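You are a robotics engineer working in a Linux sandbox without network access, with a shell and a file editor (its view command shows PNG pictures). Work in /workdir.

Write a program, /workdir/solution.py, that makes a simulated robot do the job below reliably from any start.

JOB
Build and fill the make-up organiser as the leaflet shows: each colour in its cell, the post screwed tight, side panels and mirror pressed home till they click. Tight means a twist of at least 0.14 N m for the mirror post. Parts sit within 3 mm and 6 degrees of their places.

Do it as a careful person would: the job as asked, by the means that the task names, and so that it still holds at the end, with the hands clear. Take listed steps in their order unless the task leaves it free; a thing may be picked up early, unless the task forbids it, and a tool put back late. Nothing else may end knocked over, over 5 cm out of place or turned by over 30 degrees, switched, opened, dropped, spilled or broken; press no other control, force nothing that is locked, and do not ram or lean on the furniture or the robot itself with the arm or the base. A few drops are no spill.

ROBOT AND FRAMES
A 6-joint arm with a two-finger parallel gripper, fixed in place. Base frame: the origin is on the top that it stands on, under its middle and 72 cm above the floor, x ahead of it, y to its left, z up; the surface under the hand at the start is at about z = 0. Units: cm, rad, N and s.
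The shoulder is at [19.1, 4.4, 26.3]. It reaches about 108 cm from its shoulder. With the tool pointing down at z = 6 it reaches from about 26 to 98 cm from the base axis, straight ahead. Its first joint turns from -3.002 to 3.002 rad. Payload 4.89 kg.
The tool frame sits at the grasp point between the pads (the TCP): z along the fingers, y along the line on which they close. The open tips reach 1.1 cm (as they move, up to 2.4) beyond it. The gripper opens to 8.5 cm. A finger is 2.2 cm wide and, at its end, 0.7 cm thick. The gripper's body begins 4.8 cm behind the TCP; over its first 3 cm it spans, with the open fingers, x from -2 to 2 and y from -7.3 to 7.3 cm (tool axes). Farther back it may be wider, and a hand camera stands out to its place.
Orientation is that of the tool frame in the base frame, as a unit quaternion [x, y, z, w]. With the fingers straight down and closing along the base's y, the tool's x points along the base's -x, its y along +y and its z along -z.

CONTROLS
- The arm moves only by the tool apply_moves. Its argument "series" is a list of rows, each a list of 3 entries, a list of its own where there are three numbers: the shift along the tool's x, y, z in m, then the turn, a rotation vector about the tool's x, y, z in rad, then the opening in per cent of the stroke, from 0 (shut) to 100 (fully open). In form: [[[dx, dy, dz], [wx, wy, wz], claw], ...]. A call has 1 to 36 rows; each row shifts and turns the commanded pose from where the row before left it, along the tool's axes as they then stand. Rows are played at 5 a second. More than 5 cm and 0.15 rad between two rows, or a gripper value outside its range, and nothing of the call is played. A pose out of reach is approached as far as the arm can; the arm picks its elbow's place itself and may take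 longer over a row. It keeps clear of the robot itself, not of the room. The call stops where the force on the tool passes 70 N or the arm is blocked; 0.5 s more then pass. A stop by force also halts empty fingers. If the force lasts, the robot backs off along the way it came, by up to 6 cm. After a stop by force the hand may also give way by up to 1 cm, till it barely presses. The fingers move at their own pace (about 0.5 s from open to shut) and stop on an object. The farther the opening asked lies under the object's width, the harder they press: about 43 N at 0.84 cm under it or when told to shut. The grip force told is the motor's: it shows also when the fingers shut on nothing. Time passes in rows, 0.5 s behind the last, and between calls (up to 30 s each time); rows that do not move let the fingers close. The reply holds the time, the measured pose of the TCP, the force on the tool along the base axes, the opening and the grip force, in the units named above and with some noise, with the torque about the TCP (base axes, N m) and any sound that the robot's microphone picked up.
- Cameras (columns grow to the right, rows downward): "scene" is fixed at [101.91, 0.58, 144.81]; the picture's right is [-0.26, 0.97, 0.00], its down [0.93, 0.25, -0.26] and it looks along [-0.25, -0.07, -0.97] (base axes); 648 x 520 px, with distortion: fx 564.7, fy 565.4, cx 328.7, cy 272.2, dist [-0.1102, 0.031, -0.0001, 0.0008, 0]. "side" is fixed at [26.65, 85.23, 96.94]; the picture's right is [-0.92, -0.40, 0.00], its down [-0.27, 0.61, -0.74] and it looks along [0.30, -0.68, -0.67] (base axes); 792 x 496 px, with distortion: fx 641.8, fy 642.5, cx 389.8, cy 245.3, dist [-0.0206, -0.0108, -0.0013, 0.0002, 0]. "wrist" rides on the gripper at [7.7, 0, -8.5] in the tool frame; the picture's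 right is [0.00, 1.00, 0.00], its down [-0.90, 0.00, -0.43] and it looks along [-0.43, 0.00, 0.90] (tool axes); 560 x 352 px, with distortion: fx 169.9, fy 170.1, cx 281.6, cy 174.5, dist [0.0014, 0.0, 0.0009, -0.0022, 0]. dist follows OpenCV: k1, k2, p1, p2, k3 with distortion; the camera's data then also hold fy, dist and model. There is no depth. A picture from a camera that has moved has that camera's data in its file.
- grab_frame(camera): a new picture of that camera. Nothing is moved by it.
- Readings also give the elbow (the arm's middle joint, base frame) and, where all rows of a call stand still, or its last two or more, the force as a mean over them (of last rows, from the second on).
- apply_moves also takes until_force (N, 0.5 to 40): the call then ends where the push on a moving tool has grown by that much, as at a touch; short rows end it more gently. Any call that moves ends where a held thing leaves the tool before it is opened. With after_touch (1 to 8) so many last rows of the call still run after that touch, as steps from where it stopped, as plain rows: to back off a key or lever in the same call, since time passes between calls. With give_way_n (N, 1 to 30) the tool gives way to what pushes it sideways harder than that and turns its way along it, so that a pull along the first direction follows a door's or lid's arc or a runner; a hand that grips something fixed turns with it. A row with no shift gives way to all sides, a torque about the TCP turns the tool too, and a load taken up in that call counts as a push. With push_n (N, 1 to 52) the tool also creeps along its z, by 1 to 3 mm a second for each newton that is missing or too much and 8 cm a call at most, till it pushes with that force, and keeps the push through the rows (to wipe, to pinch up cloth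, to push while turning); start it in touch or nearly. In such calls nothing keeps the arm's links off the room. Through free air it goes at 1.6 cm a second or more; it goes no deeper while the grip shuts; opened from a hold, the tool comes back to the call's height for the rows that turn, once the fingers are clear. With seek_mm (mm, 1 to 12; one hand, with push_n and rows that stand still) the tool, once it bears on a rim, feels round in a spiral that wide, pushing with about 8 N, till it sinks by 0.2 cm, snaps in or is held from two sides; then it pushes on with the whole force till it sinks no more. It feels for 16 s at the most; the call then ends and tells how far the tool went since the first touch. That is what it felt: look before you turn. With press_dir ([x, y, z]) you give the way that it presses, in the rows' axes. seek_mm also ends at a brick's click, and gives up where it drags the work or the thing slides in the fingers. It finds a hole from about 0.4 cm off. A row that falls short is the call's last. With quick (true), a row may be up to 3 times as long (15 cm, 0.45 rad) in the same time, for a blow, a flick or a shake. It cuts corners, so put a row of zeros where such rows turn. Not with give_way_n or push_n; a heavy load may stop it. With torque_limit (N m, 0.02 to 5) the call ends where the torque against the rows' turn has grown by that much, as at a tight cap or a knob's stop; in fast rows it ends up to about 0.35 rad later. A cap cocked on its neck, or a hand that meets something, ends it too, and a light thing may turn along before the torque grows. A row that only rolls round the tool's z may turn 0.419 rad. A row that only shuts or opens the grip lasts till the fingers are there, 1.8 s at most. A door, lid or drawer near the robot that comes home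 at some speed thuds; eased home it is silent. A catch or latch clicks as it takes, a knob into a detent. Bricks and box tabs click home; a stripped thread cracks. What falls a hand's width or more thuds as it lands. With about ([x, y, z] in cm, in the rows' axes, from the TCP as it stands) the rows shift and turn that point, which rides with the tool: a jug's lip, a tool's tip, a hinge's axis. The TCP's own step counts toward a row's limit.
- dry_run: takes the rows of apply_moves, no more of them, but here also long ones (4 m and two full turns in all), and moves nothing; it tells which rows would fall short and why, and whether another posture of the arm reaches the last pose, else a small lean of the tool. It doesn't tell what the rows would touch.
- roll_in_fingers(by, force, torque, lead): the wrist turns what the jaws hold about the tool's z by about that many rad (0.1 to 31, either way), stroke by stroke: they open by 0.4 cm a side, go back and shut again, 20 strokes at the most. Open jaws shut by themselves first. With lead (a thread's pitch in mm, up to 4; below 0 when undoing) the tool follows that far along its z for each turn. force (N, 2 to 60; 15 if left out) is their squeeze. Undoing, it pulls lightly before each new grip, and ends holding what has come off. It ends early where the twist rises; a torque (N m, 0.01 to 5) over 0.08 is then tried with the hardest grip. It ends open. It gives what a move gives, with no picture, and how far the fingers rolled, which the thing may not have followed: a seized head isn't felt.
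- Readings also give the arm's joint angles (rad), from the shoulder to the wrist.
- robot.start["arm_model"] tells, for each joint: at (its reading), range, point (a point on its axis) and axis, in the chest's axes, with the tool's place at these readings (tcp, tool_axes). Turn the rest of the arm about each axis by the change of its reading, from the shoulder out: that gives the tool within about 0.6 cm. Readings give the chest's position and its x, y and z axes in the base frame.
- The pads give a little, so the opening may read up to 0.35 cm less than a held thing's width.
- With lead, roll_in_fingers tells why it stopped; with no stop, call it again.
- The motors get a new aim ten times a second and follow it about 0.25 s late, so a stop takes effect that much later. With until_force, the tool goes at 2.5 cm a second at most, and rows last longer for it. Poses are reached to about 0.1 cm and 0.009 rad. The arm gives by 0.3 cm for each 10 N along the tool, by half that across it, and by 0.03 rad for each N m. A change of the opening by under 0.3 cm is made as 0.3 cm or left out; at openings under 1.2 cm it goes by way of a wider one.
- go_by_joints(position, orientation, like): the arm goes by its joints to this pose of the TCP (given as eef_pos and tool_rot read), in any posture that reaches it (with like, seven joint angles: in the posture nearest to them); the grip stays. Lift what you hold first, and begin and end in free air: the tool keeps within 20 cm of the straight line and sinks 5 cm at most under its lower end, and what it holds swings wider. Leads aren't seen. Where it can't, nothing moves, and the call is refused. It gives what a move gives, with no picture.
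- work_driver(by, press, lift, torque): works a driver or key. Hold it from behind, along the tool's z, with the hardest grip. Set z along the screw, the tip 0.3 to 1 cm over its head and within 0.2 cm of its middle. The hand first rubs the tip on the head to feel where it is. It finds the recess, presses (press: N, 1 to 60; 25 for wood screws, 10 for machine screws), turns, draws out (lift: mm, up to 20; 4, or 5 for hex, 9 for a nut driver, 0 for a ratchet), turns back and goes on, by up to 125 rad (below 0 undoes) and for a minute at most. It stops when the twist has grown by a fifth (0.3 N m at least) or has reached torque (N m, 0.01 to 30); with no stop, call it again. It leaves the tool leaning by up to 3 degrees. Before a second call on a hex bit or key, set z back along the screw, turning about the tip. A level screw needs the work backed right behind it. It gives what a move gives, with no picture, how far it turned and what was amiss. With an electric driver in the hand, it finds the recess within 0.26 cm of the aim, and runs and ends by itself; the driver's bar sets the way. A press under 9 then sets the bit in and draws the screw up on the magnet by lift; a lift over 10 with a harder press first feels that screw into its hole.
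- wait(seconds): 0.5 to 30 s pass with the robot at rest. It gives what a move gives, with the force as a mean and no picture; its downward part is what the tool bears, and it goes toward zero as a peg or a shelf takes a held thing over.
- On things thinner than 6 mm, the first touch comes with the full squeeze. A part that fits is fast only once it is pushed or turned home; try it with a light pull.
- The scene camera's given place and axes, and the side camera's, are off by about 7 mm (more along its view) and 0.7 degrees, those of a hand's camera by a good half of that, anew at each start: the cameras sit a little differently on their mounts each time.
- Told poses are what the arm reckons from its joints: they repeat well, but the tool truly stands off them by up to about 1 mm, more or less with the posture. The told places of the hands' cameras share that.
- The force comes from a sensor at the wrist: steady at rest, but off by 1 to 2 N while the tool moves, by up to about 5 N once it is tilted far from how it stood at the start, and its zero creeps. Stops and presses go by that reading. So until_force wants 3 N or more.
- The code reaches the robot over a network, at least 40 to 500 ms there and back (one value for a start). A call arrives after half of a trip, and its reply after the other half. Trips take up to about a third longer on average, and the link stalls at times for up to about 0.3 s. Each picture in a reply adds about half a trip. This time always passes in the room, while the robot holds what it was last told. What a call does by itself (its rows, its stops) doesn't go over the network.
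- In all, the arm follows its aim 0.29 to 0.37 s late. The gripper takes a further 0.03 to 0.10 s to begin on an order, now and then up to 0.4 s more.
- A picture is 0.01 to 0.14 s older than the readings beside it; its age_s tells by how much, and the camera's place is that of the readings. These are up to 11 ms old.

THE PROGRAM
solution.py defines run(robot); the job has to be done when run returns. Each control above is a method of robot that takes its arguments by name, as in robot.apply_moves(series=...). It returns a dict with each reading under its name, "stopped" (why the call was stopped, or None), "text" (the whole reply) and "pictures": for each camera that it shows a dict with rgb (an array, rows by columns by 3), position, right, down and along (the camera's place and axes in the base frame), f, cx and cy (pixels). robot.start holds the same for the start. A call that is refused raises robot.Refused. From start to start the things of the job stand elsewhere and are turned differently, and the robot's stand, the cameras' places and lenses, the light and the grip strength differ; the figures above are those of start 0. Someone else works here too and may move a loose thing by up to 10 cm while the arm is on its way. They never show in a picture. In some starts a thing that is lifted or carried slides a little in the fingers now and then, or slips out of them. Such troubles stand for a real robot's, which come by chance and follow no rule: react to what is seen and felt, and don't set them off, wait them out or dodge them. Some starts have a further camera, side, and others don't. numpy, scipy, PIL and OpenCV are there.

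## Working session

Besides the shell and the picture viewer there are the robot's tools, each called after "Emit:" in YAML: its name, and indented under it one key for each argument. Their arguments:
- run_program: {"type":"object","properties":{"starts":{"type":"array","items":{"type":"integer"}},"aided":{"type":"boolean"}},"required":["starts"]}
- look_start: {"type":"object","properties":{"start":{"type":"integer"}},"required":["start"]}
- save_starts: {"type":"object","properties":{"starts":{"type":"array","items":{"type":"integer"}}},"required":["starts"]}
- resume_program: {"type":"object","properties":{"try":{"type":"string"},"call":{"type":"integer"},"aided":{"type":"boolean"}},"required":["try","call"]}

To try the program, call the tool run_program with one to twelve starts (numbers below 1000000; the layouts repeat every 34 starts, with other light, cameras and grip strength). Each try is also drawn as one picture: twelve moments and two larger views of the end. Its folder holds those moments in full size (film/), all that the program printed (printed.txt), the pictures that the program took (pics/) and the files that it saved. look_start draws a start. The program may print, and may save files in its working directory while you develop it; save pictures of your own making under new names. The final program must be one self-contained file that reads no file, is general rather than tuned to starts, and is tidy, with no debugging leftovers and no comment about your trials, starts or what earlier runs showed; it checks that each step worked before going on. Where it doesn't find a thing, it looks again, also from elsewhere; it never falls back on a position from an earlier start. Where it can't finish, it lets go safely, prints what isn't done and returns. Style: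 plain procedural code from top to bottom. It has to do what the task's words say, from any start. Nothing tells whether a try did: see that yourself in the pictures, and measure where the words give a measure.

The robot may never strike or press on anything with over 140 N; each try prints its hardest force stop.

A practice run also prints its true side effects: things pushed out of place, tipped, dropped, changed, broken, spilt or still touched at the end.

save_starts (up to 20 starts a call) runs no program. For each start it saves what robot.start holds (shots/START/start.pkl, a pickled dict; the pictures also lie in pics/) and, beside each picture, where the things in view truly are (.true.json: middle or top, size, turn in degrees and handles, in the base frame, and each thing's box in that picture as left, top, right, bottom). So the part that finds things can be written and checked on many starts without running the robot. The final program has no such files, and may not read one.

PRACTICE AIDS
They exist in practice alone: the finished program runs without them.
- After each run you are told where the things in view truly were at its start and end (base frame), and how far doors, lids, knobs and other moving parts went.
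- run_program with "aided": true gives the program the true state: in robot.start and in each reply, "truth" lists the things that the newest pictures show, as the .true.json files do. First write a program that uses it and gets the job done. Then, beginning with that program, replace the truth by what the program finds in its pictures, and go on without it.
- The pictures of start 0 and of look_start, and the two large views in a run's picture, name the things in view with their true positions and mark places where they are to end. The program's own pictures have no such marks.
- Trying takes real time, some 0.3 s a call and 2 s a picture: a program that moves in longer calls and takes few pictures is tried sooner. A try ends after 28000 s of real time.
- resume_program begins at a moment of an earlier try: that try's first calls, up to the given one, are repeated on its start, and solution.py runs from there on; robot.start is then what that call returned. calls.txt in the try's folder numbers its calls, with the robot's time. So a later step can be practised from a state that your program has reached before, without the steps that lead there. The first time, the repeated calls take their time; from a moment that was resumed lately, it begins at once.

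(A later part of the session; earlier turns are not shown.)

```bash
cd /workdir/dev; cat src/30_arm.py src/40_vision.py
```

```text
# ---------------------------------------------------------------------------------------------
# The arm

STROKE = 8.5
MOST_ELBOW = 2.75                            # folded farther, the arm meets its own body
DOWN = frame(turn=np.pi * Y)


def read(job, reply):
    job.reply = reply
    job.tool = frame(reply['eef_pos'], Rotation.from_quat(reply['tool_rot']).as_rotvec())
    job.joints = np.array(reply['joint angles'])[job.arm.used]
    job.width = reply['grip_width']
    job.clicked = job.clicked or 'snap' in str(reply.get('heard'))


def arm_model(start):
    model = start['arm_model']
    used = norm(model['axis'], axis=1) > 0.5
    chest = frame(start['chest position'])
    chest[:3, :3] = np.transpose(start['chest axes'])
    tool = frame(model['tcp'], Rotation.from_matrix(np.transpose(model['tool_axes'])).as_rotvec())
    limits = np.array(model['range'])[used].T
    limits[1, 2] = min(limits[1, 2], MOST_ELBOW)
    return Record(used=used, at=np.array(model['at'])[used], limits=limits,
                  points=apply(chest, model['point'])[used], tool=chest @ tool,
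                  axes=unit(np.array(model['axis'])[used] @ chest[:3, :3].T))


def posture(arm, joints):
    """The tool's pose and each joint's point and axis, for a stack of joint angles."""
    link, points, axes = np.eye(4), [], []
    for k, (point, axis) in enumerate(zip(arm.points, arm.axes)):
        link = link @ frame(point, np.outer(joints[:, k] - arm.at[k], axis)) @ frame(-point)
        points.append(place_of(link, point))
        axes.append(link[:, :3, :3] @ axis)
    return link @ arm.tool, np.stack(points, 1), np.stack(axes, 1)


def solve_joints(arm, tools):
    """Joint angles, elbow up, for a stack of tool poses, and which of the poses are within reach."""
    joints = np.tile([0, 0.5, 1.5, 2.2, QUARTER, 0], (len(tools), 1))
    wrists = place_of(tools, -24 * Z) - arm.points[0]
    joints[:, 0] = np.arctan2(wrists[:, 1], wrists[:, 0]) - 0.25
    joints[:, 5] = twist(inv(posture(arm, joints)[0]) @ tools)[:, 5]
    for _ in range(14):
        reached, points, axes = posture(arm, joints)
        miss = np.hstack([(tools - reached)[:, :3, 3] / 30, twist(tools @ inv(reached))[:, 3:]])
        slopes = np.concatenate([np.cross(axes, reached[:, None, :3, 3] - points) / 30, axes], 2)
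        step = np.linalg.solve(slopes @ slopes.transpose(0, 2, 1) + 1e-4 * np.eye(6), slopes @ miss[..., None])[..., 0]
        joints += step / np.maximum(1, np.abs(step).max(1, keepdims=True) / 0.5)
        joints[:, 2] = np.maximum(joints[:, 2], 0.2)
    joints[:, 5] = (joints[:, 5] + np.pi) % (2 * np.pi) - np.pi
    inside = ((joints > arm.limits[0] + 0.03) & (joints < arm.limits[1] - 0.03)).all(1)
    return joints, inside & (norm(miss, axis=1) < 1e-3) & (np.abs(joints[:, 4] - QUARTER) < 1.25)


def tip_length(width):
    """How far the fingertips reach beyond the grasp point at this opening."""
    return np.sqrt(5.75 ** 2 - (width / 2 - 0.55) ** 2) - 3.3


def hand_balls(width):
    """The gripper and its camera as balls (x, y, z, radius) in the tool's frame."""
    half, tip = width / 2, tip_length(width)
    finger = [(x, half + 0.35, tip - 0.35 - 0.6 * k, 0.35) for x in (-0.78, -0.26, 0.26, 0.78) for k in range(6)]
    finger += [(x, half + 0.85, tip - 1.2 - 0.8 * k, 0.57) for x in (-0.45, 0.45) for k in range(4)]
    finger += [(x, half + 0.75, tip - 4.45, 0.65) for x in (-1.35, -0.45, 0.45, 1.35)]
    for x in (-0.7, 0.7):
        finger += [(x, half + 1.5, tip - 4.3, 0.8), (x, half + 2.4, tip - 5.1, 0.85)]
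        finger += list(np.linspace((x, half + 2.4, tip - 5.1, 1), (x, 5.6 + half / 7, -6.4 - half / 2, 1), 4)[1:])
        finger += list(np.linspace((x, half + 0.75, tip - 4.45, 1), (x, 1.3, -7.7, 1.3), 4)[1:])
    body = [(x, y, -8.1, 2) for x in (-1.5, 1.5) for y in (-2, 0, 2)] + [(0, 0, z, 4.2) for z in (-12, -15.5, -19)]
    return np.vstack([finger, np.array(finger) * (1, -1, 1, 1), body, (4.5, 0, -12, 2.5), (8.2, 0, -10, 3)])


def arm_balls(arm, joints):
    """The wrist, forearm and upper arm as balls in the robot's frame, for a stack of joint angles."""
    tools, points, axes = posture(arm, joints)
    upper = points[:, 2] + 14 * axes[:, 2]
    links = ((place_of(tools, -24.2 * Z), points[:, 4], 5.8, 3), (points[:, 4], points[:, 3] + 2 * axes[:, 3], 6, 3),
             (points[:, 3], points[:, 2], 5, 8), (upper, points[:, 1], 7, 7))
    return np.concatenate([np.insert(np.linspace(one, other, count, axis=1), 3, radius, axis=2)
                           for one, other, radius, count in links], 1)


def placed(balls, tools):
    centres = apply(tools, balls[:, :3])
    return np.concatenate([centres, 0 * centres[..., :1] + balls[:, 3:]], -1)


def follow(job, poses, **options):
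    """Plays the poses as rows. Returns whether they ended early, at the touch that was asked for."""
    for first in range(0, len(poses), 36):
        some = np.array(poses[first:first + 36])
        steps = twist(inv(np.concatenate([job.aim[None], some[:-1]])) @ some)
        rows = [[(step[:3] / 100).tolist(), step[3:].tolist(), 100 * job.opening / STROKE] for step in steps]
        read(job, job.robot.apply_moves(series=rows, **options))
        trouble = job.reply['stopped'] or ('out of reach' in job.reply['text'] and 'out of reach')
        job.aim = job.tool if trouble else some[-1]
        if job.held and job.width < job.grip.width / 2:
            job.held.pose, job.held = job.tool @ job.hold, None
            raise Setback('it slipped out of the fingers')
        if trouble and 'as much as was asked' in trouble:
            return True
        if trouble:
            raise Setback(trouble)
    return False


def line(start, goal, step):
    """Poses along the straight way to the goal, at most step apart."""
    move = twist(inv(start) @ goal)
    count = int(max(norm(move[:3]) / step, norm(move[3:]) / 0.14)) + 1
    moves = np.outer(np.arange(1, count + 1) / count, move)
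    return start @ frame(moves[:, :3], moves[:, 3:])


def move(job, goal, step=3.0):
    """Goes straight to the goal, and makes up for an aim that has drifted."""
    follow(job, [*line(job.aim, goal, step), goal])
    miss = twist(inv(goal) @ job.tool)
    if norm(miss[:3]) > 0.15 or norm(miss[3:]) > 0.015:
        job.aim = job.tool
        follow(job, line(job.aim, goal, step))


def feel(job, goal, force, step=0.3):
    """Goes straight towards the goal till it meets this force. Returns how far short it stopped."""
    way = unit((goal - job.aim)[:3, 3])
    if not follow(job, [job.aim, *line(job.aim, goal, step)], until_force=force):
        return 0.0
    short = (goal - job.tool)[:3, 3] @ way
    job.aim = frame(-short * way) @ goal
    return short


def set_fingers(job, opening):
    job.opening = float(np.clip(opening, 0, STROKE))
    follow(job, [job.aim])


# ---------------------------------------------------------------------------------------------
# Pictures, and fitting a thing's edges to them

def new_view(job, camera, picture):
    """A picture with its camera's pose, and the distance at which the robot blocks each pixel."""
    told = frame(picture['position'])
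    told[:3, :3] = Rotation.from_matrix(np.transpose([picture[k] for k in ('right', 'down', 'along')])).as_matrix()
    view = Record(camera=camera, told=told, pose=told @ job.mounts[camera], lens=np.array(picture['dist'], float),
                  focal=np.array([picture['f'], picture['fy']]), centre=np.array([picture['cx'], picture['cy']]),
                  soft=cv2.GaussianBlur(picture['rgb'].astype(np.float32), (0, 0), 0.6), tool=job.tool)
    view.tints = np.log(view.soft + 8) @ np.array([[1, 0, 1 / 3], [-1, -1, 1 / 3], [0, 1, 1 / 3]], np.float32)
    view.glare = np.clip((cv2.dilate(view.soft.max(2), None) - 225) / 25, 0, 1)
    height, width = view.soft.shape[:2]
    pixels = np.mgrid[1:width + 1:3, 1:height + 1:3].T.astype(float)
    flat = cv2.undistortPoints(((pixels - view.centre) / view.focal).reshape(-1, 1, 2), np.eye(3), view.lens)
    rays = unit(np.insert(flat[:, 0], 2, 1, axis=1)) @ view.pose[:3, :3].T
    balls = placed(hand_balls(job.width), job.tool)
    balls = balls[:-5] if camera == 'wrist' else np.vstack([balls, arm_balls(job.arm, job.joints[None])[0]])
    towards = balls[:, :3] - view.pose[:3, 3]
    along = rays @ towards.T
    hits = (along > 0) & ((towards ** 2).sum(1) - along ** 2 < (balls[:, 3] + 0.01 * along) ** 2)
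    blocked = np.where(hits, along - balls[:, 3] / 2, 1e3).min(1).reshape(pixels.shape[:2])
    view.blocked = blocked.repeat(3, 0).repeat(3, 1)
    return view


def look(job, camera='wrist'):
    return new_view(job, camera, job.robot.grab_frame(camera=camera)['pictures'][camera])


def project(view, points):
    local = (points - view.pose[:3, 3]) @ view.pose[:3, :3]
    depth = np.maximum(local[..., 2], 0.1)
    x, y = local[..., 0] / depth, local[..., 1] / depth
    k1, k2, p1, p2, k3 = view.lens
    square = np.minimum(x * x + y * y, 6)
    radial = 1 + square * (k1 + square * (k2 + square * k3))
    return np.stack([x * radial + 2 * p1 * x * y + p2 * (square + 2 * x * x),
                     y * radial + 2 * p2 * x * y + p1 * (square + 2 * y * y)], -1) * view.focal + view.centre


def pixels_per_cm(view, point):
    return view.focal[0] / norm(point - view.pose[:3, 3])


def at_pixels(image, pixels):
    column, row = np.moveaxis(np.clip(pixels + 0.5, 0, np.array(image.shape[1::-1]) - 1).astype(int), -1, 0)
    return image[row, column]


def in_sight(view, points, solids):
    """Which points lie in the picture, hidden neither by the robot nor by a (thing, pose) of solids."""
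    eye = view.pose[:3, 3]
    pixels = project(view, points)
    far, rays = norm(points - eye, axis=-1), unit(points - eye)
    seen = ((pixels > 4) & (pixels < np.array(view.soft.shape[1::-1]) - 5)).all(-1)
    seen &= far < at_pixels(view.blocked, pixels)
    for thing, pose in solids:
        near = seen & (norm(np.cross(rays, place_of(pose, thing.middle) - eye), axis=1) < thing.radius)
        if near.any():
            seen[near] = first_hit(thing.shapes, place_of(inv(pose), eye), rays[near] @ pose[:3, :3]) > far[near] - 0.2
    return seen


def seen_edges(view, thing, pose, others):
    """The thing's edge points that the view shows: in its own frame, as pixels, and their normals there."""
    grazed = outlines(thing.shapes, place_of(inv(pose), view.pose[:3, 3]), 0.25)
    points, ways = (np.concatenate(pair) for pair in zip(thing.edges, grazed))
    pixels = project(view, apply(pose, points))
    along = project(view, apply(pose, points + 0.1 * ways)) - pixels
    seen = in_sight(view, apply(pose, points), [(thing, pose)] + others) & (norm(along, axis=1) > 0.08)
    return points[seen], pixels[seen], unit(along[seen]) @ [[0, 1], [-1, 0]]


def find_steps(view, pixels, normals, reach):
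    """How far along each normal the colour changes most, and how clear that step is (0 to 1)."""
    shifts = np.arange(-reach - 1, reach + 1.01, 0.5)
    probes = pixels[:, None] + shifts[:, None] * normals[:, None]
    beside = (normals @ [[0, -1], [1, 0]])[:, None]
    colours = sum(cv2.remap(view.soft, (probes + k * beside).astype(np.float32), None, cv2.INTER_CUBIC,
                            borderMode=cv2.BORDER_REPLICATE) for k in (-1, 0, 1)) / 3
    slopes = norm(colours[:, 2:] - colours[:, :-2], axis=2)
    peaks = (slopes[:, 1:-1] >= slopes[:, :-2]) & (slopes[:, 1:-1] > slopes[:, 2:])
    best = (peaks * slopes[:, 1:-1] * np.exp(-0.85 * (shifts[2:-2] / reach) ** 2)).argmax(1)
    each = np.arange(len(pixels))
    before, top, after = (slopes[each, best + k] for k in (0, 1, 2))
    offsets = shifts[best + 2] + 0.25 * np.clip((before - after) / np.minimum(before - 2 * top + after, -1e-6), -2, 2)
    contrast = top / (colours[each, best + 2].mean(1) + 30)
    return offsets, np.clip((contrast - 0.04) / 0.12, 0, 1) * peaks[each, best]


def fit(views, thing, pose, slack, reaches, others=(), pivot=None, mount=None):
    """Moves the pose till the thing's edges lie on those in the views.

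    slack says how far it may be off along and about the pivot's axes (its own, if none is given),
    reaches how far edges are looked for in each round. A camera's mount, if given, is corrected
    along with it. Returns the pose and the share of the edges in sight that were matched.
    """
    first = pivot = pose if pivot is None else pivot
    offset, share = inv(pivot) @ pose, 0.0
    stiffness = 1 / np.concatenate([slack, [1, 1, 1, 0.05, 0.05, 0.05]]) ** 2
    for reach in reaches:
        found = []
        for view in views:
            points, pixels, normals = seen_edges(view, thing, pose, list(others))
            if len(points):
                world = apply(pose, points)
                scale = pixels_per_cm(view, world.mean(0))
                span = int(np.clip(reach * scale + 0.5, 2, 12))
                offsets, weights = find_steps(view, pixels, normals, span)
                pulls = np.stack([((project(view, world + 0.01 * axis) - pixels) * normals).sum(1) / 0.01
                                  for axis in (X, Y, Z)], 1)
                own, seen = pulls @ pivot[:3, :3], -pulls @ view.pose[:3, :3] * (mount is not None)
                slopes = np.hstack([own, np.cross(apply(offset, points), own),
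                                    seen, np.cross(apply(inv(view.pose), world), seen)])
                found.append((slopes, offsets, weights, 0 * weights + span / 4,
                              0.6 + 0.03 * scale + 0.4 * at_pixels(view.glare, pixels)))
        if not found:
            return pose, 0.0
        slopes, offsets, weights, scatter, leeway = (np.concatenate(column) for column in zip(*found))
        drift = np.concatenate([twist(inv(first) @ pivot), np.zeros(6)])
        step = np.zeros(12)
        for tolerance in np.outer([2, 1.4, 1, 1, 1], scatter):
            trust = weights / (1 + ((offsets - slopes @ step) / tolerance) ** 2) ** 2
            step = np.linalg.solve(slopes.T @ (slopes * trust[:, None]) + np.diag(stiffness),
                                   slopes.T @ (offsets * trust) - stiffness * drift)
        pivot = pivot @ frame(step[:3], step[3:6])
        pose = pivot @ offset
        facing = unit(slopes[:, :3] @ pivot[:3, :3].T)[:, :2]
        matched = facing.T @ (facing * (weights * (np.abs(offsets - slopes @ step) < leeway))[:, None])
        share = np.sqrt(max(np.linalg.det(matched), 0) / np.linalg.det(facing.T @ facing + 3 * np.eye(2)))
        if mount is not None:
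            mount[:] = mount @ frame(step[6:9], step[9:])
            for view in views:
                view.pose = view.told @ mount
    return pose, share
```

```bash
cd /workdir/dev; cat src/45_search.py src/50_plan.py src/55_grips.py
```

```text
# ---------------------------------------------------------------------------------------------
# Searching for a thing by its colours and edges

# A tint is log(red / green), log(blue / green) and the mean log brightness, less those of the base's wood.
# Each paint has a tint in light and one in shade, a scatter about them, and a range of brightness.
PAINTS = dict(
    wood=((0, 0), (0.11, -0.2), 0.04, -1.1, 0.4), board=((0.055, 0.015), (0.13, -0.12), 0.045, -1.1, 0.2),
    white=((-0.14, 0.3), (-0.05, 0.18), 0.07, -0.6, 1), sage=((-0.34, 0.2), (-0.19, 0.11), 0.07, -1.1, 0.3),
    purple=((0.08, 0.42), (0.13, 0.36), 0.09, -1.1, -0.2), rose=((0.06, 0.27), (0.18, 0.23), 0.055, -0.7, 0.4),
    brass=((0.07, -0.28), (0.28, -0.85), 0.1, -1.5, -0.3), red=((0.6, 0.15), (1.1, 0.2), 0.16, -1.6, -0.4),
    pink=((0.22, 0.42), (0.38, 0.36), 0.1, -0.7, 0.4), orange=((0.38, -0.25), (0.55, -0.55), 0.15, -1.2, 0),
    blue=((-0.2, 0.6), (-0.55, 1), 0.16, -1.3, 0), teal=((-0.55, 0.22), (-1.1, 0.3), 0.12, -1.3, 0),
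    yellow=((0.02, -0.42), (0.06, -1.1), 0.13, -0.8, 0.3), glass=None)
FOUND, SURE, CERTAIN = 0.17, 0.3, 0.55       # merits of a fit: worth a closer look, good to act on, beyond doubt
WAYS = unit(np.vstack([spin(np.arange(8) * np.pi / 8)[:, :3, 0], spin(np.arange(8) * np.pi / 4)[:, :3, 0] + Z, Z]))


def likeness(job, view, pixels, paint):
    """How much the pixels look like the paint (0 to 1)."""
    if paint == 'glass':
        return 1 - likeness(job, view, pixels, 'brass')
    wood, doubt = job.balances[view.camera]
    light, shade, scatter, darkest, brightest = (np.array(value) for value in PAINTS[paint])
    tints = at_pixels(view.tints, pixels) - wood
    hue, way = tints[..., :2] - light, shade - light
    hue -= np.clip(hue @ way / (way @ way), 0, 1)[..., None] * way
    excess = tints[..., 2] - np.clip(tints[..., 2], darkest, brightest)
    scatter = scatter + doubt + 0.1 * at_pixels(view.glare, pixels)
    return 1 / (1 + ((hue ** 2).sum(-1) / scatter ** 2 + (excess / 0.2) ** 2) ** 2)


def seen_skin(view, thing, pose, others):
    """The pixels and paints of the thing's skin in the view."""
    points, normals = apply(pose, thing.points), thing.normals @ pose[:3, :3].T
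    seen = (unit(view.pose[:3, 3] - points) * normals).sum(1) > 0.25
    seen[seen] = in_sight(view, points[seen], [(thing, pose)] + others)
    return project(view, points[seen]), thing.paints[seen]


def balance(job, views):
    """Takes the base's wood as the measure of a camera's colours."""
    base, tints = job.base, []
    for view in views:
        pixels, paints = seen_skin(view, base, base.pose, standing(job, base))
        tints.append(at_pixels(view.tints, pixels[(paints == 'wood') & (at_pixels(view.glare, pixels) < 0.9)]))
    tints = np.concatenate(tints)
    job.balances[views[0].camera] = np.median(tints[tints[:, 2] > np.quantile(tints[:, 2], 0.25)], axis=0), 0


def agreement(job, views, thing, pose, others):
    """The share of the thing's skin in sight that shows its paint, and how many points are in sight."""
    sums, counts = np.zeros((2, len(PAINTS)))
    for view in views:
        pixels, paints = seen_skin(view, thing, pose, others)
        for k, paint in enumerate(PAINTS):
            if paint in paints:
                sums[k] += likeness(job, view, pixels[paints == paint], paint).sum()
                counts[k] += (paints == paint).sum()
    weights = np.sqrt(counts)
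    return np.exp(np.log((sums + 0.3) / (counts + 2) + 0.02) @ weights / (weights.sum() + 1e-9)), counts.sum()


def edge_map(view, blur):
    """Each pixel's edge as a complex number: its strength, at twice its angle."""
    shades = view.soft / (cv2.blur(view.soft.mean(2), (3, 3))[..., None] + 30)
    down, right = np.gradient(shades, axis=(0, 1))
    edges = -((right + 1j * down) ** 2).sum(2)
    edges *= np.clip((np.sqrt(np.abs(edges)) - 0.04) / 0.12, 0, 1) / (np.abs(edges) + 1e-9)
    edges = cv2.GaussianBlur(np.dstack([edges.real, edges.imag]), (0, 0), blur) @ [1, 1j] * max(1, 0.8 * blur)
    return edges / np.maximum(np.abs(edges), 1)


def clues(job, views, grid, step, paints):
    """For each point of the grid: how much the views show an edge along each of WAYS, and each paint."""
    sums, weights = np.zeros((len(WAYS) + len(paints),) + grid.shape[:3], np.float32), 0.3
    for view in views:
        scale, pixels = step * pixels_per_cm(view, grid.mean((0, 1, 2))), project(view, grid)
        weight = in_sight(view, grid, []) * np.float32(min(1, scale / 2.5))
        edges = (at_pixels(edge_map(view, max(0.7, 0.5 * scale)), pixels).conj() * weight).astype(np.complex64)
        slopes = np.array(np.gradient(pixels @ [1, 1j], axis=(2, 1, 0)), np.complex64)
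        for k, way in enumerate(WAYS.astype(np.complex64)):
            along = np.tensordot(way, slopes, 1) + 1e-6
            sums[k] += (edges * along / along.conj()).real
        for k, paint in enumerate(paints):
            sums[len(WAYS) + k] += weight * likeness(job, view, pixels, paint)
        weights = weights + weight
    return np.maximum(sums / weights, 0)


def candidates(job, views, thing, centre, reach, count):
    """The likeliest poses in which the thing could rest within reach of the centre."""
    step = max(0.5, thing.radius / 14, reach / 50)
    rim, levels = int(thing.radius / step) + 1, int(thing.highest_rest / step) + 1
    tall = max(np.ptp(apply(rest, thing.points)[:, 2]) for rest in thing.rests) + 0.6
    side = np.arange(-int(reach / step) - rim, int(reach / step) + rim + 1)
    z, y, x = np.meshgrid(np.arange(levels + int(tall / step) + 2), side, side, indexing='ij')
    grid = np.stack([x, y, z], -1) * step + centre * (1, 1, 0)
    paints = [paint for paint in PAINTS if paint in thing.paints and paint != 'glass']
    filled = solid_gaps(grid, standing(job, thing)) < 0.1
    signs = (clues(job, views, grid, step, paints) * ~filled).ravel()
    tops = cv2.dilate((grid[..., 2] * filled).max(0), np.ones((rim, rim)))
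    allowed = ((grid[..., 2] < tops + 0.8) & (np.maximum(np.abs(x), np.abs(y)) * step < reach))[:levels]
    strides = np.array([1, len(side), len(side) ** 2, z.size])
    first = rim * (1 + len(side))

    def mean_sign(points, channels):
        cells = np.column_stack([np.round(points / step).astype(int), channels]) @ strides + first
        total = np.zeros(allowed.size - 2 * first, np.float32)
        for cell in np.unique(cells):
            total += signs[cell:cell + len(total)]
        return total / len(np.unique(cells))

    found = []
    for rest in thing.rests:
        sweep = 2 * np.pi / (len(thing.turns) if abs(rest[2, 2]) > 0.99 else 1)
        for turned in spin(np.arange(0, sweep, 1.2 * step / thing.radius)) @ rest:
            pose = turned @ frame(-thing.middle)
            pose = raised(pose, -apply(pose, thing.edges[0])[:, 2].min())
            points, ways = (some[::len(some) // 70 + 1] for some in thing.edges)
            score = 0.15 + mean_sign(apply(pose, points), np.abs(ways @ pose[:3, :3].T @ WAYS.T).argmax(1))
            for k, paint in enumerate(paints):
                points = thing.points[(thing.paints == paint) & (thing.normals @ pose[2, :3] > -0.3)]
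                if len(points):
                    sample = apply(pose, points[np.linspace(0, len(points) - 1, 24).astype(int)])
                    score *= (0.1 + mean_sign(sample, [len(WAYS) + k] * 24)) ** (1 / len(paints))
            score = np.pad(score, first).reshape(allowed.shape) * allowed
            for _ in range(2):
                _, row, column = best = np.unravel_index(score.argmax(), score.shape)
                found.append((score[best], frame(grid[best]) @ pose))
                score[:, max(0, row - rim):row + rim, max(0, column - rim):column + rim] = 0
    poses = []
    for _, pose in sorted(found, key=lambda pair: -pair[0]):
        near = [other for other in poses if norm(place_of(other - pose, thing.middle)) < 1.5 * thing.radius]
        if len(poses) < count and len(near) < count / 2:
            if all(np.any(misplacement(thing, pose, other) > (3 * step, 0.4)) for other in near):
                poses.append(pose)
    return poses


def misplacement(thing, pose, goal):
    """How far, and by what angle, a thing at this pose is from the goal, or from what looks the same."""
    angle = norm(twist(inv(goal @ thing.turns) @ pose)[:, 3:], axis=1).min()
    if len(thing.turns) > 2:
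        angle = np.arccos(np.clip(pose[:3, 2] @ goal[:3, 2], -1, 1))
    return np.array([norm(place_of(pose, thing.middle) - place_of(goal, thing.middle)), angle])


def unclaimed(view, solids, centre, reach, hiding=()):
    """The view, blind along the edges that the solids within reach of the centre account for."""
    claimed = np.zeros(view.blocked.shape, np.uint8)
    solids = [solid for solid in solids if solid_gaps(centre[None], [solid], reach + 4) < reach + 4]
    for thing, pose in solids:
        column, row = np.round(seen_edges(view, thing, pose, solids + list(hiding))[1]).astype(int).T
        claimed[row, column] = 1
    size = 5 if pixels_per_cm(view, centre) > 8 else 3
    claimed = cv2.dilate(claimed, cv2.getStructuringElement(cv2.MORPH_ELLIPSE, (size, size)))
    return Record(**dict(vars(view), blocked=view.blocked * (1 - claimed)))


def ground(point, solids):
    """The height of what lies under the point."""
    drops = [first_hit(thing.shapes, place_of(inv(pose), point), -pose[2:3, :3])[0] for thing, pose in solids]
    return point[2] - min(drops + [point[2]])


def slid(views, thing, pose, others, reaches=(0.5, 0.3, 0.15)):
    """Fits a thing by sliding and turning it on the level."""
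    return fit(views, thing, pose, [1, 1, 0.002, 0.001, 0.001, 0.1], reaches, others, frame(place_of(pose, thing.middle)))


def settled(views, thing, pose, others):
    """Fits a thing at rest from this pose on: level if it nearly is, and then on the ground if it nearly is."""
    if len(thing.rests) == 1:
        return slid(views, thing, raised(pose, -pose[2, 3]), others, (1.5, 0.9, 0.6, 0.3, 0.15))[0]
    centred = frame(thing.middle)
    pose, _ = fit(views, thing, pose, [1, 1, 1, 0.2, 0.2, 0.2], (0.9, 0.6, 0.3, 0.15), others, pose @ centred)
    if len(thing.turns) > 2 and abs(pose[2, 2]) < 0.99:
        pose = pose @ spin(-np.arctan2(pose[2, 0], pose[2, 1]))
    up = pose[2, :3]
    if np.sort(np.abs(up))[1] < 0.07:
        pose = pose @ centred @ frame(turn=np.cross(np.round(up), up)) @ inv(centred)
        sink = apply(pose, thing.edges[0])[:, 2].min() - ground(place_of(pose, thing.middle), others)
        pose, _ = slid(views, thing, raised(pose, -sink * (abs(sink) < 0.25)), others, (0.3, 0.15))
    return pose


def merit(job, views, thing, pose, others):
    """How well the thing at this pose shows in the views (0 to 1); less if it is tilted, floats or is sunk in another."""
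    points = apply(pose, thing.points)
    gap = np.minimum(solid_gaps(points, others), points[:, 2]).min()
    sunk = np.mean(solid_gaps(apply(pose, thing.points - 0.15 * thing.normals), others) < 0)
    worth = agreement(job, views, thing, pose, others)[0] * (1 if gap < 0.5 else 0.6) * max(0, 1 - 2 * sunk)
    worth *= 1 if pose[2, 2] > 0.95 else 0.85
    if worth < FOUND:
        return worth / 2
    bare = [unclaimed(view, others, place_of(pose, thing.middle), thing.radius, [(thing, pose)]) for view in views]
    return worth * fit(bare, thing, pose, np.full(6, 1e-4), [0], others)[1]


def find(job, views, thing, centre, reach, likely=()):
    """Looks for the thing at the likely poses, then within reach of the centre. Returns whether it is found."""
    others = standing(job, thing) + in_hand(job)
    poses = [settled(views, thing, pose, others) for pose in likely]
    poses += [slid(views, thing, pose, others)[0] for pose in likely]
    merits = [1.15 * merit(job, views, thing, pose, others) for pose in poses]
    if max(merits, default=0) < CERTAIN:
        bare = [unclaimed(view, others, centre, 1.4 * reach) for view in views]
        poses += [settled(views, thing, pose, others) for pose in candidates(job, bare, thing, centre, reach, 10)]
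        merits += [merit(job, views, thing, pose, others) for pose in poses[len(merits):]]
    thing.merit = max(merits)
    if thing.merit > FOUND:
        thing.pose = poses[np.argmax(merits)]
    return thing.merit > FOUND


# ---------------------------------------------------------------------------------------------
# Keeping clear

def standing(job, but=None):
    """(thing, pose) of everything that has been found and isn't in the hand."""
    return [(thing, thing.pose) for thing in job.things
            if thing.pose is not None and thing is not but and thing is not job.held]


def in_hand(job):
    return [(job.held, job.tool @ job.hold)] if job.held else []


def obstacles(job, but=None):
    return standing(job, but) + job.unseen


def solid_gaps(points, solids, margin=1.0):
    """How far points lie from the nearest solid, as far as that is within the margin."""
    least = np.full(points.shape[:-1], np.inf)
    for thing, pose in solids:
        local = apply(inv(pose), points)
        near = (np.abs(local - thing.middle) - thing.half).max(-1) < margin
        least[near] = np.minimum(least[near], distance(thing.shapes, local[near]))
    return least


def gaps(balls, solids):
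    """How near each set of balls comes to the table or to one of the solids, up to 2 cm."""
    centres, radii = balls[..., :3], balls[..., 3]
    return (np.minimum(solid_gaps(centres, solids, radii + 2), centres[..., 2]) - radii).min(-1, initial=2)


def room(job, tools, balls, solids):
    """The gap left by the hand and the arm at each tool pose (below 0 if out of reach), and the joint angles."""
    gap, joints = gaps(placed(balls, tools), solids), np.zeros((len(tools), 6))
    free = gap > 0
    if free.any():
        joints[free], reached = solve_joints(job.arm, tools[free])
        arm_gap = gaps(arm_balls(job.arm, joints[free]), solids) - 0.5
        gap[free] = np.where(reached, np.minimum(gap[free], arm_gap), -1)
    return gap, joints


def moving_balls(job):
    balls = hand_balls(max(job.width, job.opening))
    if job.held is None:
        return balls
    return np.vstack([balls, np.insert(apply(job.hold, job.held.points[::2]), 3, 0.3, axis=1)])


def hoisted(job, pose, height):
    """The joint angles that bring the pose up to this height, drawn in as far as the reach asks."""
    inward = unit((job.arm.points[0] - pose[:3, 3]) * (1, 1, 0))
    poses = frame(np.outer(np.arange(0, 16, 0.5), inward)) @ raised(pose, max(0, height - pose[2, 3]))
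    joints, reached = solve_joints(job.arm, poses)
    return joints[reached.argmax()]


def travel(job, goal):
    """Goes up, across and down to the goal, no higher than it takes to clear everything."""
    balls, solids = moving_balls(job), obstacles(job)
    for height in np.arange(min(job.aim[2, 3], goal[2, 3]), 45, 2):
        ends = np.array([hoisted(job, pose, height) for pose in (job.aim, goal)])
        fine = posture(job.arm, np.linspace(*ends, 20))[0]
        steps = twist(inv(fine[:-1]) @ fine[1:])
        count = int(20 * max(norm(steps[:, :3], axis=1).max() / 4, norm(steps[:, 3:], axis=1).max() / 0.14)) + 1
        joints = np.linspace(*ends, 3 * count + 1)
        path = posture(job.arm, joints)[0]
        if min(gaps(placed(balls, path), solids).min(), gaps(arm_balls(job.arm, joints), solids).min()) > 1.5:
            break
    rise = line(job.aim, path[0], 3) if height > job.aim[2, 3] else path[:0]
    fall = line(path[-1], goal, 3) if height > goal[2, 3] else line(path[-4], goal, 4.5)
    across = path[3::3] if height > goal[2, 3] else path[3:-1:3]
    follow(job, [*rise, *across, *fall, goal])


def vantage(job, point, far, heading, pitch=0.0):
    """A free pose from which the hand's camera sees the point from this far, turned and pitched about as asked."""
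    turns, pitches = (each.ravel() for each in np.meshgrid(np.arange(-6, 6) * np.pi / 6, np.arange(-4, 5) / 4))
    tools = frame(point) @ spin(heading + turns) @ DOWN @ frame(turn=np.outer(pitches, Y))
    tools = tools @ frame((0.14 * far - 7.7, 0, 8.5 - far))
    free = room(job, tools, moving_balls(job), obstacles(job))[0] > 1
    if not free.any():
        if far > 60:
            raise Setback('there is no place to look from')
        return vantage(job, point, far + 5, heading, pitch)
    return tools[free][(0.4 * np.abs(turns) + np.abs(pitches - pitch))[free].argmin()]


def heading_of(pose):
    return np.arctan2(pose[1, 0], pose[0, 0])


# ---------------------------------------------------------------------------------------------
# The steps of the leaflet, and the ways of holding each part

CLOSING = dict(x=spin(QUARTER) @ DOWN, y=DOWN, z=frame(turn=QUARTER * X) @ DOWN)
UPRIGHT, ON_SIDE, ON_END, IN_SLOT = frame(turn=QUARTER * np.array([0 * X, -X, Y, Y]))


def grips(points, closing, width, depth, cost=0.0, final=True, pitches=range(24), corner=False, flips=(0, np.pi)):
    """Grips that close along an axis of the part and reach so deep past a point, pitched in steps of 15 degrees.

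    Only a final grip will do for fitting the part. A corner grip holds the point at a corner of the pads.
    """
    return [Record(width=width, cost=cost, final=final,
                   pose=frame(point) @ CLOSING[closing] @ frame(turn=pitch * np.pi / 12 * Y) @ spin(flip)
                   @ frame((side, 0, depth - tip_length(width))))
            for point in points for pitch in pitches for flip in flips for side in ((-1, 1) if corner else (0,))]


def round_grips(height, width, depth, cost=0.0, **more):
    return grips([height * Z], 'y', width, depth, cost, flips=(0,), **more)


def new_part(name, shapes, turns, home, entry, holds, board, seats=(), fastening=None, stages=(UPRIGHT,),
             way=-Z, handover=(0, 0, 0)):
    """A part that enters its place along way, for so many cm, till the fingers leave it at home plus handover.

    stages are the rests by way of which it can be turned upright.
    """
    rests = [frame(turn=k * np.pi / 6 * X) for k in (range(7) if turns > 1 else range(-5, 7))]
    rests += [] if turns > 2 else [ON_END, inv(ON_END)][:3 - turns]
    return new_thing(name, shapes, turns, rests, 7.0, home=home, entry=entry, grips=holds, board=board, seats=seats,
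                     way=way, handover=handover, fastening=fastening, stages=stages, done=False)


def leaflet_steps(left, right):
    """The parts in the order in which the leaflet has them fitted."""
    parts = [new_part('long divider', LONG_SHAPES, 2, frame(TRAY), 2.2,
                      grips([(0, 0, 2.2)], 'y', 0.4, 0.8) + grips([(3.8, 0, 2.2)], 'y', 0.4, 0.8, 0.3)
                      + grips([(0, 0, 1.5), (3.8, 0, 1.5)], 'z', 3, 0.1, final=False, corner=True),
                      left, [LONG_SEAT], stages=(UPRIGHT, IN_SLOT))]
    for x, seat, name in zip((-1.9, 1.9), SHORT_SEATS, ('left', 'right')):
        parts.append(new_part(f'{name} short divider', SHORT_SHAPES, 2, frame(TRAY + x * X, QUARTER * Z), 3,
                              grips([(1.9, 0, 2.2)], 'y', 0.4, 0.8) + grips([(1.9, 0, 2.6)], 'y', 0.4, 0.5, 0.4)
                              + grips([(1.2, 0, 1.5), (2.6, 0, 1.5)], 'z', 3, 0.1, final=False, corner=True),
                              left, [seat], stages=(UPRIGHT, IN_SLOT)))
    for x, seat, name in zip((-3.2, 3.2), SIDE_SEATS, ('left', 'right')):
        parts.append(new_part(f'{name} side panel', SIDE_SHAPES, 2, frame(STAND + (x, 0, -0.8), QUARTER * Z), 0.8,
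                              grips([(0, 0, 4.4)], 'y', 0.6, 1)
                              + grips([(0, 0, 2.4), (0, 0, 3.6)], 'x', 5.8, 0.15, final=False, corner=True),
                              right, [seat], fastening='click'))
    parts.append(new_part('top panel', TOP_SHAPES, 2, frame(STAND + (ROOF - FLOOR) * Z), 1,
                          grips([(0, 0, 0.4)], 'y', 5.8, 0.25) + grips([(2, 0, 0.4)], 'y', 5.8, 0.25, 0.3)
                          + grips([(0, 0, 0.4), (2.5, 0, 0.4)], 'y', 5.8, 0.2, 0.3, corner=True),
                          right, stages=(UPRIGHT, ON_END)))
    parts.append(new_part('drawer', DRAWER_SHAPES, 1, frame(STAND), 3,
                          grips([(0, -1.7, 2.2)], 'x', 5.6, 0.9)
                          + grips([(0, 0, 2.2), (0, 1.5, 2.2)], 'x', 5.6, 0.7, final=False)
                          + grips([(-1.9, 0, 2.2), (1.9, 0, 2.2)], 'y', 5.6, 0.6, final=False),
                          right, fastening='slide', stages=(UPRIGHT, ON_SIDE), way=Y, handover=(0, -2.8, 0.13)))
    for y, row in zip((1.9, -1.9), ROWS):
        for x, colour in zip((-3.8, 0, 3.8), row):
            parts.append(new_part(f'{colour} bottle', bottle_shapes(colour), 24, frame(TRAY + (x, y, 0)), 3,
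                                  round_grips(6, 1.5, 1.1) + round_grips(4.9, 1.5, 0.6, 0.3)
                                  + round_grips(1.9, 3.06, 0.7, 0.3, final=False),
                                  left, stages=(UPRIGHT, ON_SIDE)))
    parts.append(new_part('brush cup', CUP_SHAPES, 24, frame(RING), 0.6,
                          round_grips(5.8, 4.8, 1.2) + round_grips(3.6, 4.8, 0.9, 0.2),
                          right, stages=(UPRIGHT, ON_SIDE)))
    parts.append(new_part('ring dish', DISH_SHAPES, 24, frame(STAND + (ROOF + 0.8 - FLOOR) * Z), 0.6,
                          round_grips(1.4, 4, 0.6) + round_grips(1.4, 4, 0.3, 0.3), right, stages=(UPRIGHT, ON_SIDE)))
    parts.append(new_part('mirror post', POST_SHAPES, 24, frame(STUD), 1.15,
                          round_grips(8.6, 2.4, 0.9, pitches=[0]) + round_grips(8.6, 2.4, 0.5, final=False)
                          + round_grips(5.5, 1.15, 0.4, final=False), right, fastening='screw'))
    parts.append(new_part('mirror', MIRROR_SHAPES, 1, frame(STUD + 9.5 * Z), 1.2,
                          grips([(0, 0, 9.2)], 'y', 1, 1) + grips([(0, 0, 0.8)], 'x', 1.6, 0.5, 0.3),
                          right, fastening='click'))
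    return parts


def new_job(robot):
    wood = np.array([0.19, -0.38, 5.1]), 0.1        # any pale wood, till the base has been seen
    job = Record(robot=robot, arm=arm_model(robot.start), held=None, opening=STROKE, clicked=False, unseen=[],
                 mounts=dict(wrist=np.eye(4), scene=np.eye(4)), balances=dict(wrist=wood, scene=wood),
                 base=new_thing('base', BASE_SHAPES), leaflet=new_thing('leaflet', LEAFLET_SHAPES),
                 boards=[new_thing('left board', LEFT_BOARD_SHAPES, side=-1),
                         new_thing('right board', RIGHT_BOARD_SHAPES, side=1)])
    job.parts = leaflet_steps(*job.boards)
    job.things = [new_thing('stand', ROBOT_STAND_SHAPES, pose=np.eye(4)), job.base, job.leaflet, *job.boards, *job.parts]
    read(job, robot.start)
    job.aim = job.tool
    return job
```

```bash
cd /workdir/dev; cat src/60_survey.py src/70_choose.py src/75_watch.py
```

```text
# ---------------------------------------------------------------------------------------------
# Finding the kit

def find_base(job):
    """Finds the base in the fixed camera's picture, swinging the arm aside if it is in the way."""
    axis = frame(job.arm.points[0])
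    start = raised(job.aim, max(0, 36 - job.aim[2, 3]))
    for swing in (0, 0.6, -0.6, 1.2):
        if swing:
            move(job, raised(job.aim, start[2, 3] - job.aim[2, 3]))
            travel(job, axis @ spin(swing * np.sign(-job.arm.at[0])) @ inv(axis) @ start)
        view = look(job, 'scene')
        if find(job, [view], job.base, 30 * X, 75) and job.base.merit > SURE:
            balance(job, [view])
            return view
    raise Setback('the base is nowhere to be seen')


def calibrate(job):
    """Finds how both cameras sit on their mounts, from views of the base from all sides."""
    base = job.base
    for _ in range(3):
        overview = find_base(job)
        job.leaflet.pose = base.pose
        job.unseen = [(new_thing('unseen', UNSEEN_SHAPES), base.pose)]
        views = []
        for turn, pitch in ((0, 0), (1, 0.5), (2, 0), (-1, -0.5)):
            travel(job, vantage(job, place_of(base.pose, (-3, 0, FLOOR)), 19, heading_of(base.pose) + turn * QUARTER, pitch))
            views.append(look(job))
        balance(job, views)
        find(job, views, base, base.pose[:3, 3], 5)
        base.pose, share = fit(views, base, raised(base.pose, -base.pose[2, 3]), [1, 1, 0.002, 0.001, 0.001, 0.1],
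                               (1, 0.7, 0.4, 0.3, 0.15, 0.15), mount=job.mounts['wrist'])
        if share > 0.5:
            balance(job, views)
            fit([overview], base, base.pose, np.full(6, 1e-5), (3, 2, 1.2, 0.7, 0.4, 0.4), mount=job.mounts['scene'])
            job.layout = job.leaflet.pose = base.pose
            return
        job.mounts['wrist'][:] = np.eye(4)
    raise Setback('the base does not show clearly')


def survey(job):
    """Finds the boards to either side of the base, and the parts on and around them."""
    views = {-1: [], 1: []}
    for side in (1, -1):
        for x, y in ((23, -13), (37, -4)):
            spot = place_of(job.layout, (x * side, y, BOARD))
            travel(job, vantage(job, spot, 27, heading_of(job.layout) + QUARTER))
            views[side].append(look(job))
        views[-side].append(look(job, 'scene'))
    job.surveyed = views
    job.unseen = []
    for board in job.boards:
        seen, beside = views[board.side], place_of(job.layout, 30 * board.side * X)
        if find(job, seen, board, beside, 15) and board.pose[:3, 0] @ job.layout[:3, 0] < 0:
            find(job, seen, board, beside, 15, [board.pose @ spin(np.pi)])
        for part in sorted(job.parts, key=lambda part: not len(part.seats)):
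            if part.board is board:
                find(job, seen, part, beside, 26, [] if board.pose is None else [board.pose @ seat for seat in part.seats])


# ---------------------------------------------------------------------------------------------
# Choosing a grip

TAKING, LEAVING = 1.3, 0.8                   # how much wider than the part the fingers open to take it and to leave it
SPARE_PLACES = frame([(x, y, 0) for x in (-9, 0, 9) for y in (-14, 13)])      # on the mat, before and behind the base


def lean_costs(tools):
    """What it costs to hold the hand off the vertical. The fingers have to close about level."""
    lean = np.arccos(np.clip(-tools[..., 2, 2], -1, 1))
    return np.where((lean < 1.65) & (np.abs(tools[..., 2, 1]) < 0.45), lean ** 2 + np.abs(tools[..., 2, 1]), np.inf)


def easiest(job, tools, checks):
    """The cost and the index of the easiest of the tool poses.

    Each check is a shift, a distance back along the fingers, an opening, and solids to keep clear of there.
    """
    costs = lean_costs(tools)
    for shift, back, opening, solids in checks:
        left = np.isfinite(costs)
        if left.any():
            gap, joints = room(job, frame(shift) @ tools[left] @ frame(-back * Z), hand_balls(min(opening, STROKE)), solids)
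            winding = 0.002 * np.abs(joints[:, 5] - job.joints[5]) + 0.1 * np.maximum(np.abs(joints[:, 5]) - 2.5, 0)
            costs[left] += np.where(gap > 0.08, 0.4 * np.maximum(0.5 - gap, 0) + winding, np.inf)
    return costs.min(), costs.argmin()


def easiest_take(job, part, grip):
    """The cost of taking the part by this grip, and the best of its like-looking poses to take it in."""
    poses, wide = part.pose @ part.turns, grip.width + TAKING
    others, everything = obstacles(job, part), obstacles(job)
    cost, best = easiest(job, poses @ grip.pose, [(0 * Z, 0, grip.width, others), (3 * Z, 0, grip.width, others),
                                                  *[(0 * Z, back, wide, everything) for back in (0, 1.5, 3.5, 7)]])
    return cost, poses[best]


def easiest_put(job, part, held_by, width, goals, back):
    """The cost of bringing the part to one of the goals from so far back, and the best of them."""
    others = obstacles(job, part)
    cost, best = easiest(job, goals @ held_by, [(0 * Z, 0, width, others), (back / 2, 0, width, others), (back, 0, width, others),
                                                *[(0 * Z, far, width + LEAVING, others) for far in (0, 1.5, 3.5, 7)]])
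    return cost, goals[best]


def choose(job, part, goals, back, final):
    """The easiest grip by which the part can be both taken and brought to one of the goals, if there is any."""
    grips = [grip for grip in part.grips if grip.final or not final]
    poses = np.array([grip.pose for grip in grips])[:, None]
    bounds = (lean_costs(part.pose @ part.turns @ poses).min(1) + lean_costs(goals @ poses).min(1)
              + [grip.cost for grip in grips])
    best = None
    for k in np.argsort(bounds):
        least, grip = best.cost if best else np.inf, grips[k]
        if bounds[k] >= least - 0.05:
            break
        taking, pose = easiest_take(job, part, grip)
        if taking + grip.cost < least:
            putting, goal = easiest_put(job, part, grip.pose, grip.width, goals, back)
            if taking + putting + grip.cost < least:
                best = Record(cost=taking + putting + grip.cost, grip=grip, pose=pose, goal=goal, final=final)
    return best


def way_home(job, part):
    """The poses in which the fingers may leave the part at its home, and the way back to where it enters."""
    return job.base.pose @ frame(part.handover) @ part.home @ part.turns, job.base.pose[:3, :3] @ (-part.way * (part.entry + 1))


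def spare_poses(job, part, rest):
    """Free poses in which the part can be set down in this rest: on the mat, or a thin one on end in a slot of the base."""
    if rest is IN_SLOT:
        poses = job.base.pose @ frame([STAND + (x, 0, -0.8) for x in (-3.2, 3.2)])[:, None] @ spin([QUARTER, -QUARTER])
    else:
        poses = job.layout @ SPARE_PLACES[:, None] @ spin(np.arange(8) * np.pi / 4)
    rests = (rest @ part.turns[:1 if rest is UPRIGHT else 2] @ frame(-part.middle))
    rests = raised(rests, -apply(rests, part.edges[0])[..., 2].min(1))
    poses = (poses[:, :, None] @ rests).reshape(-1, 4, 4)
    gap = solid_gaps(apply(raised(poses, 0.1), part.points), obstacles(job, part), 2).min(1)
    return poses[gap > (0.03 if rest is IN_SLOT else 1.5)]


def plan(job, part):
    """How to take the part: so as to bring it home, or else so as to set it down where it can be taken better."""
    choice = choose(job, part, *way_home(job, part), True)
    for rest in part.stages:
        goals = spare_poses(job, part, rest) if choice is None else []
        if len(goals):
            choice = choose(job, part, goals, 2 * Z, False)
    if choice is None:
        raise Setback('there is no way to take it')
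    return choice


# ---------------------------------------------------------------------------------------------
# Keeping track

def at_home(job, part):
    off, angle = misplacement(part, part.pose, job.base.pose @ part.home)
    return off < (0.25 if part.fastening == 'slide' else 0.4) and angle < 0.11


def views_of(job, point, far):
    """Two pictures of the point, from different sides."""
    views, heading = [], heading_of(job.aim) + np.pi
    if job.held is None:
        job.opening = STROKE
    for turn, pitch in ((0, 0.25), (-np.sign(job.joints[5]) * QUARTER, -0.25)):
        travel(job, vantage(job, point, far, heading - turn, pitch))
        views.append(look(job))
    return views


def follow_base(job, views):
    """Finds the base anew, as it lies loose. What has been fitted goes with it."""
    base, before = job.base, job.base.pose
    fitted = [(part, inv(before) @ part.pose) for part in job.parts if part.done]
    base.pose, share = slid(views, base, before, standing(job, base) + in_hand(job), (0.6, 0.3, 0.15, 0.15))
    if share < 0.4:
        for part, _ in fitted:
            part.pose = None
        find(job, views, base, before[:3, 3], 14, [before])
    for part, seat in fitted:
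        part.pose = base.pose @ seat
    if share < 0.4:
        base.pose, share = slid(views, base, base.pose, standing(job, base) + in_hand(job), (0.3, 0.15))
    return share > 0.3


def review(job, views, centre, reach):
    """Follows up the parts within reach of the centre that the views show not to be where they were."""
    for part in job.parts:
        if part is not job.held and part.pose is not None and norm(part.pose[:3, 3] - centre) < reach:
            before = part.pose
            share, count = agreement(job, views, part, before, standing(job, part) + in_hand(job))
            if share < 0.25 and count > 40:
                find(job, views, part, before[:3, 3], 12, [before])
                part.pose = part.pose if part.merit > SURE else before
                part.done = part.done and at_home(job, part)


def locate(job, part):
    """Looks for the part where it was, then ever farther about, and lastly from close by."""
    sides = [part.board.side, 0, -part.board.side]
    places = [(place_of(job.layout, (30 * side, y, 0)), 32, 24) for side in sides for y in (-14, 4)]
    if part.pose is not None:
        last = place_of(part.pose, part.middle) * (1, 1, 0) + 2 * Z
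        places = [(last, 17, 8), (last, 27, 20)] + places
    for point, far, reach in places:
        views = views_of(job, point, far)
        if find(job, views, part, point, reach, [] if part.pose is None else [part.pose]) and far > 20:
            point = place_of(part.pose, part.middle)
            views = views_of(job, point, 17)
            find(job, views, part, point, 6, [part.pose])
        review(job, views, point, 20)
        if part.merit > SURE:
            return
    raise Setback('it is nowhere to be seen')


def lookouts(job, tool):
    """Two free poses to look from with open fingers: straight behind the tool pose, and beside that."""
    for back in range(6, 20, 2):
        tools = tool @ frame([(0, 0, -back), (0, 6, -back), (0, -6, -back)])
        gap = room(job, tools, hand_balls(STROKE), obstacles(job))[0]
        if gap[0] > 0.5 and gap[1:].max() > 0.5:
            return tools[0], tools[1 + gap[1:].argmax()]
    raise Setback('there is no place to look from')


def follow_hold(job, view, least):
    """Finds how the held part lies in the fingers, and takes that on if it has slid by more than least."""
    part, believed = job.held, job.tool @ job.hold
    pose, share = fit([view], part, believed, [0.5, 0.002, 0.5, 0.001, 0.15, 0.001], (0.6, 0.4, 0.2, 0.15), pivot=job.tool)
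    slide = norm(apply(pose, part.points) - apply(believed, part.points), axis=1).max()
    if slide > least and share > 0.3:
        job.hold = inv(job.tool) @ pose
```

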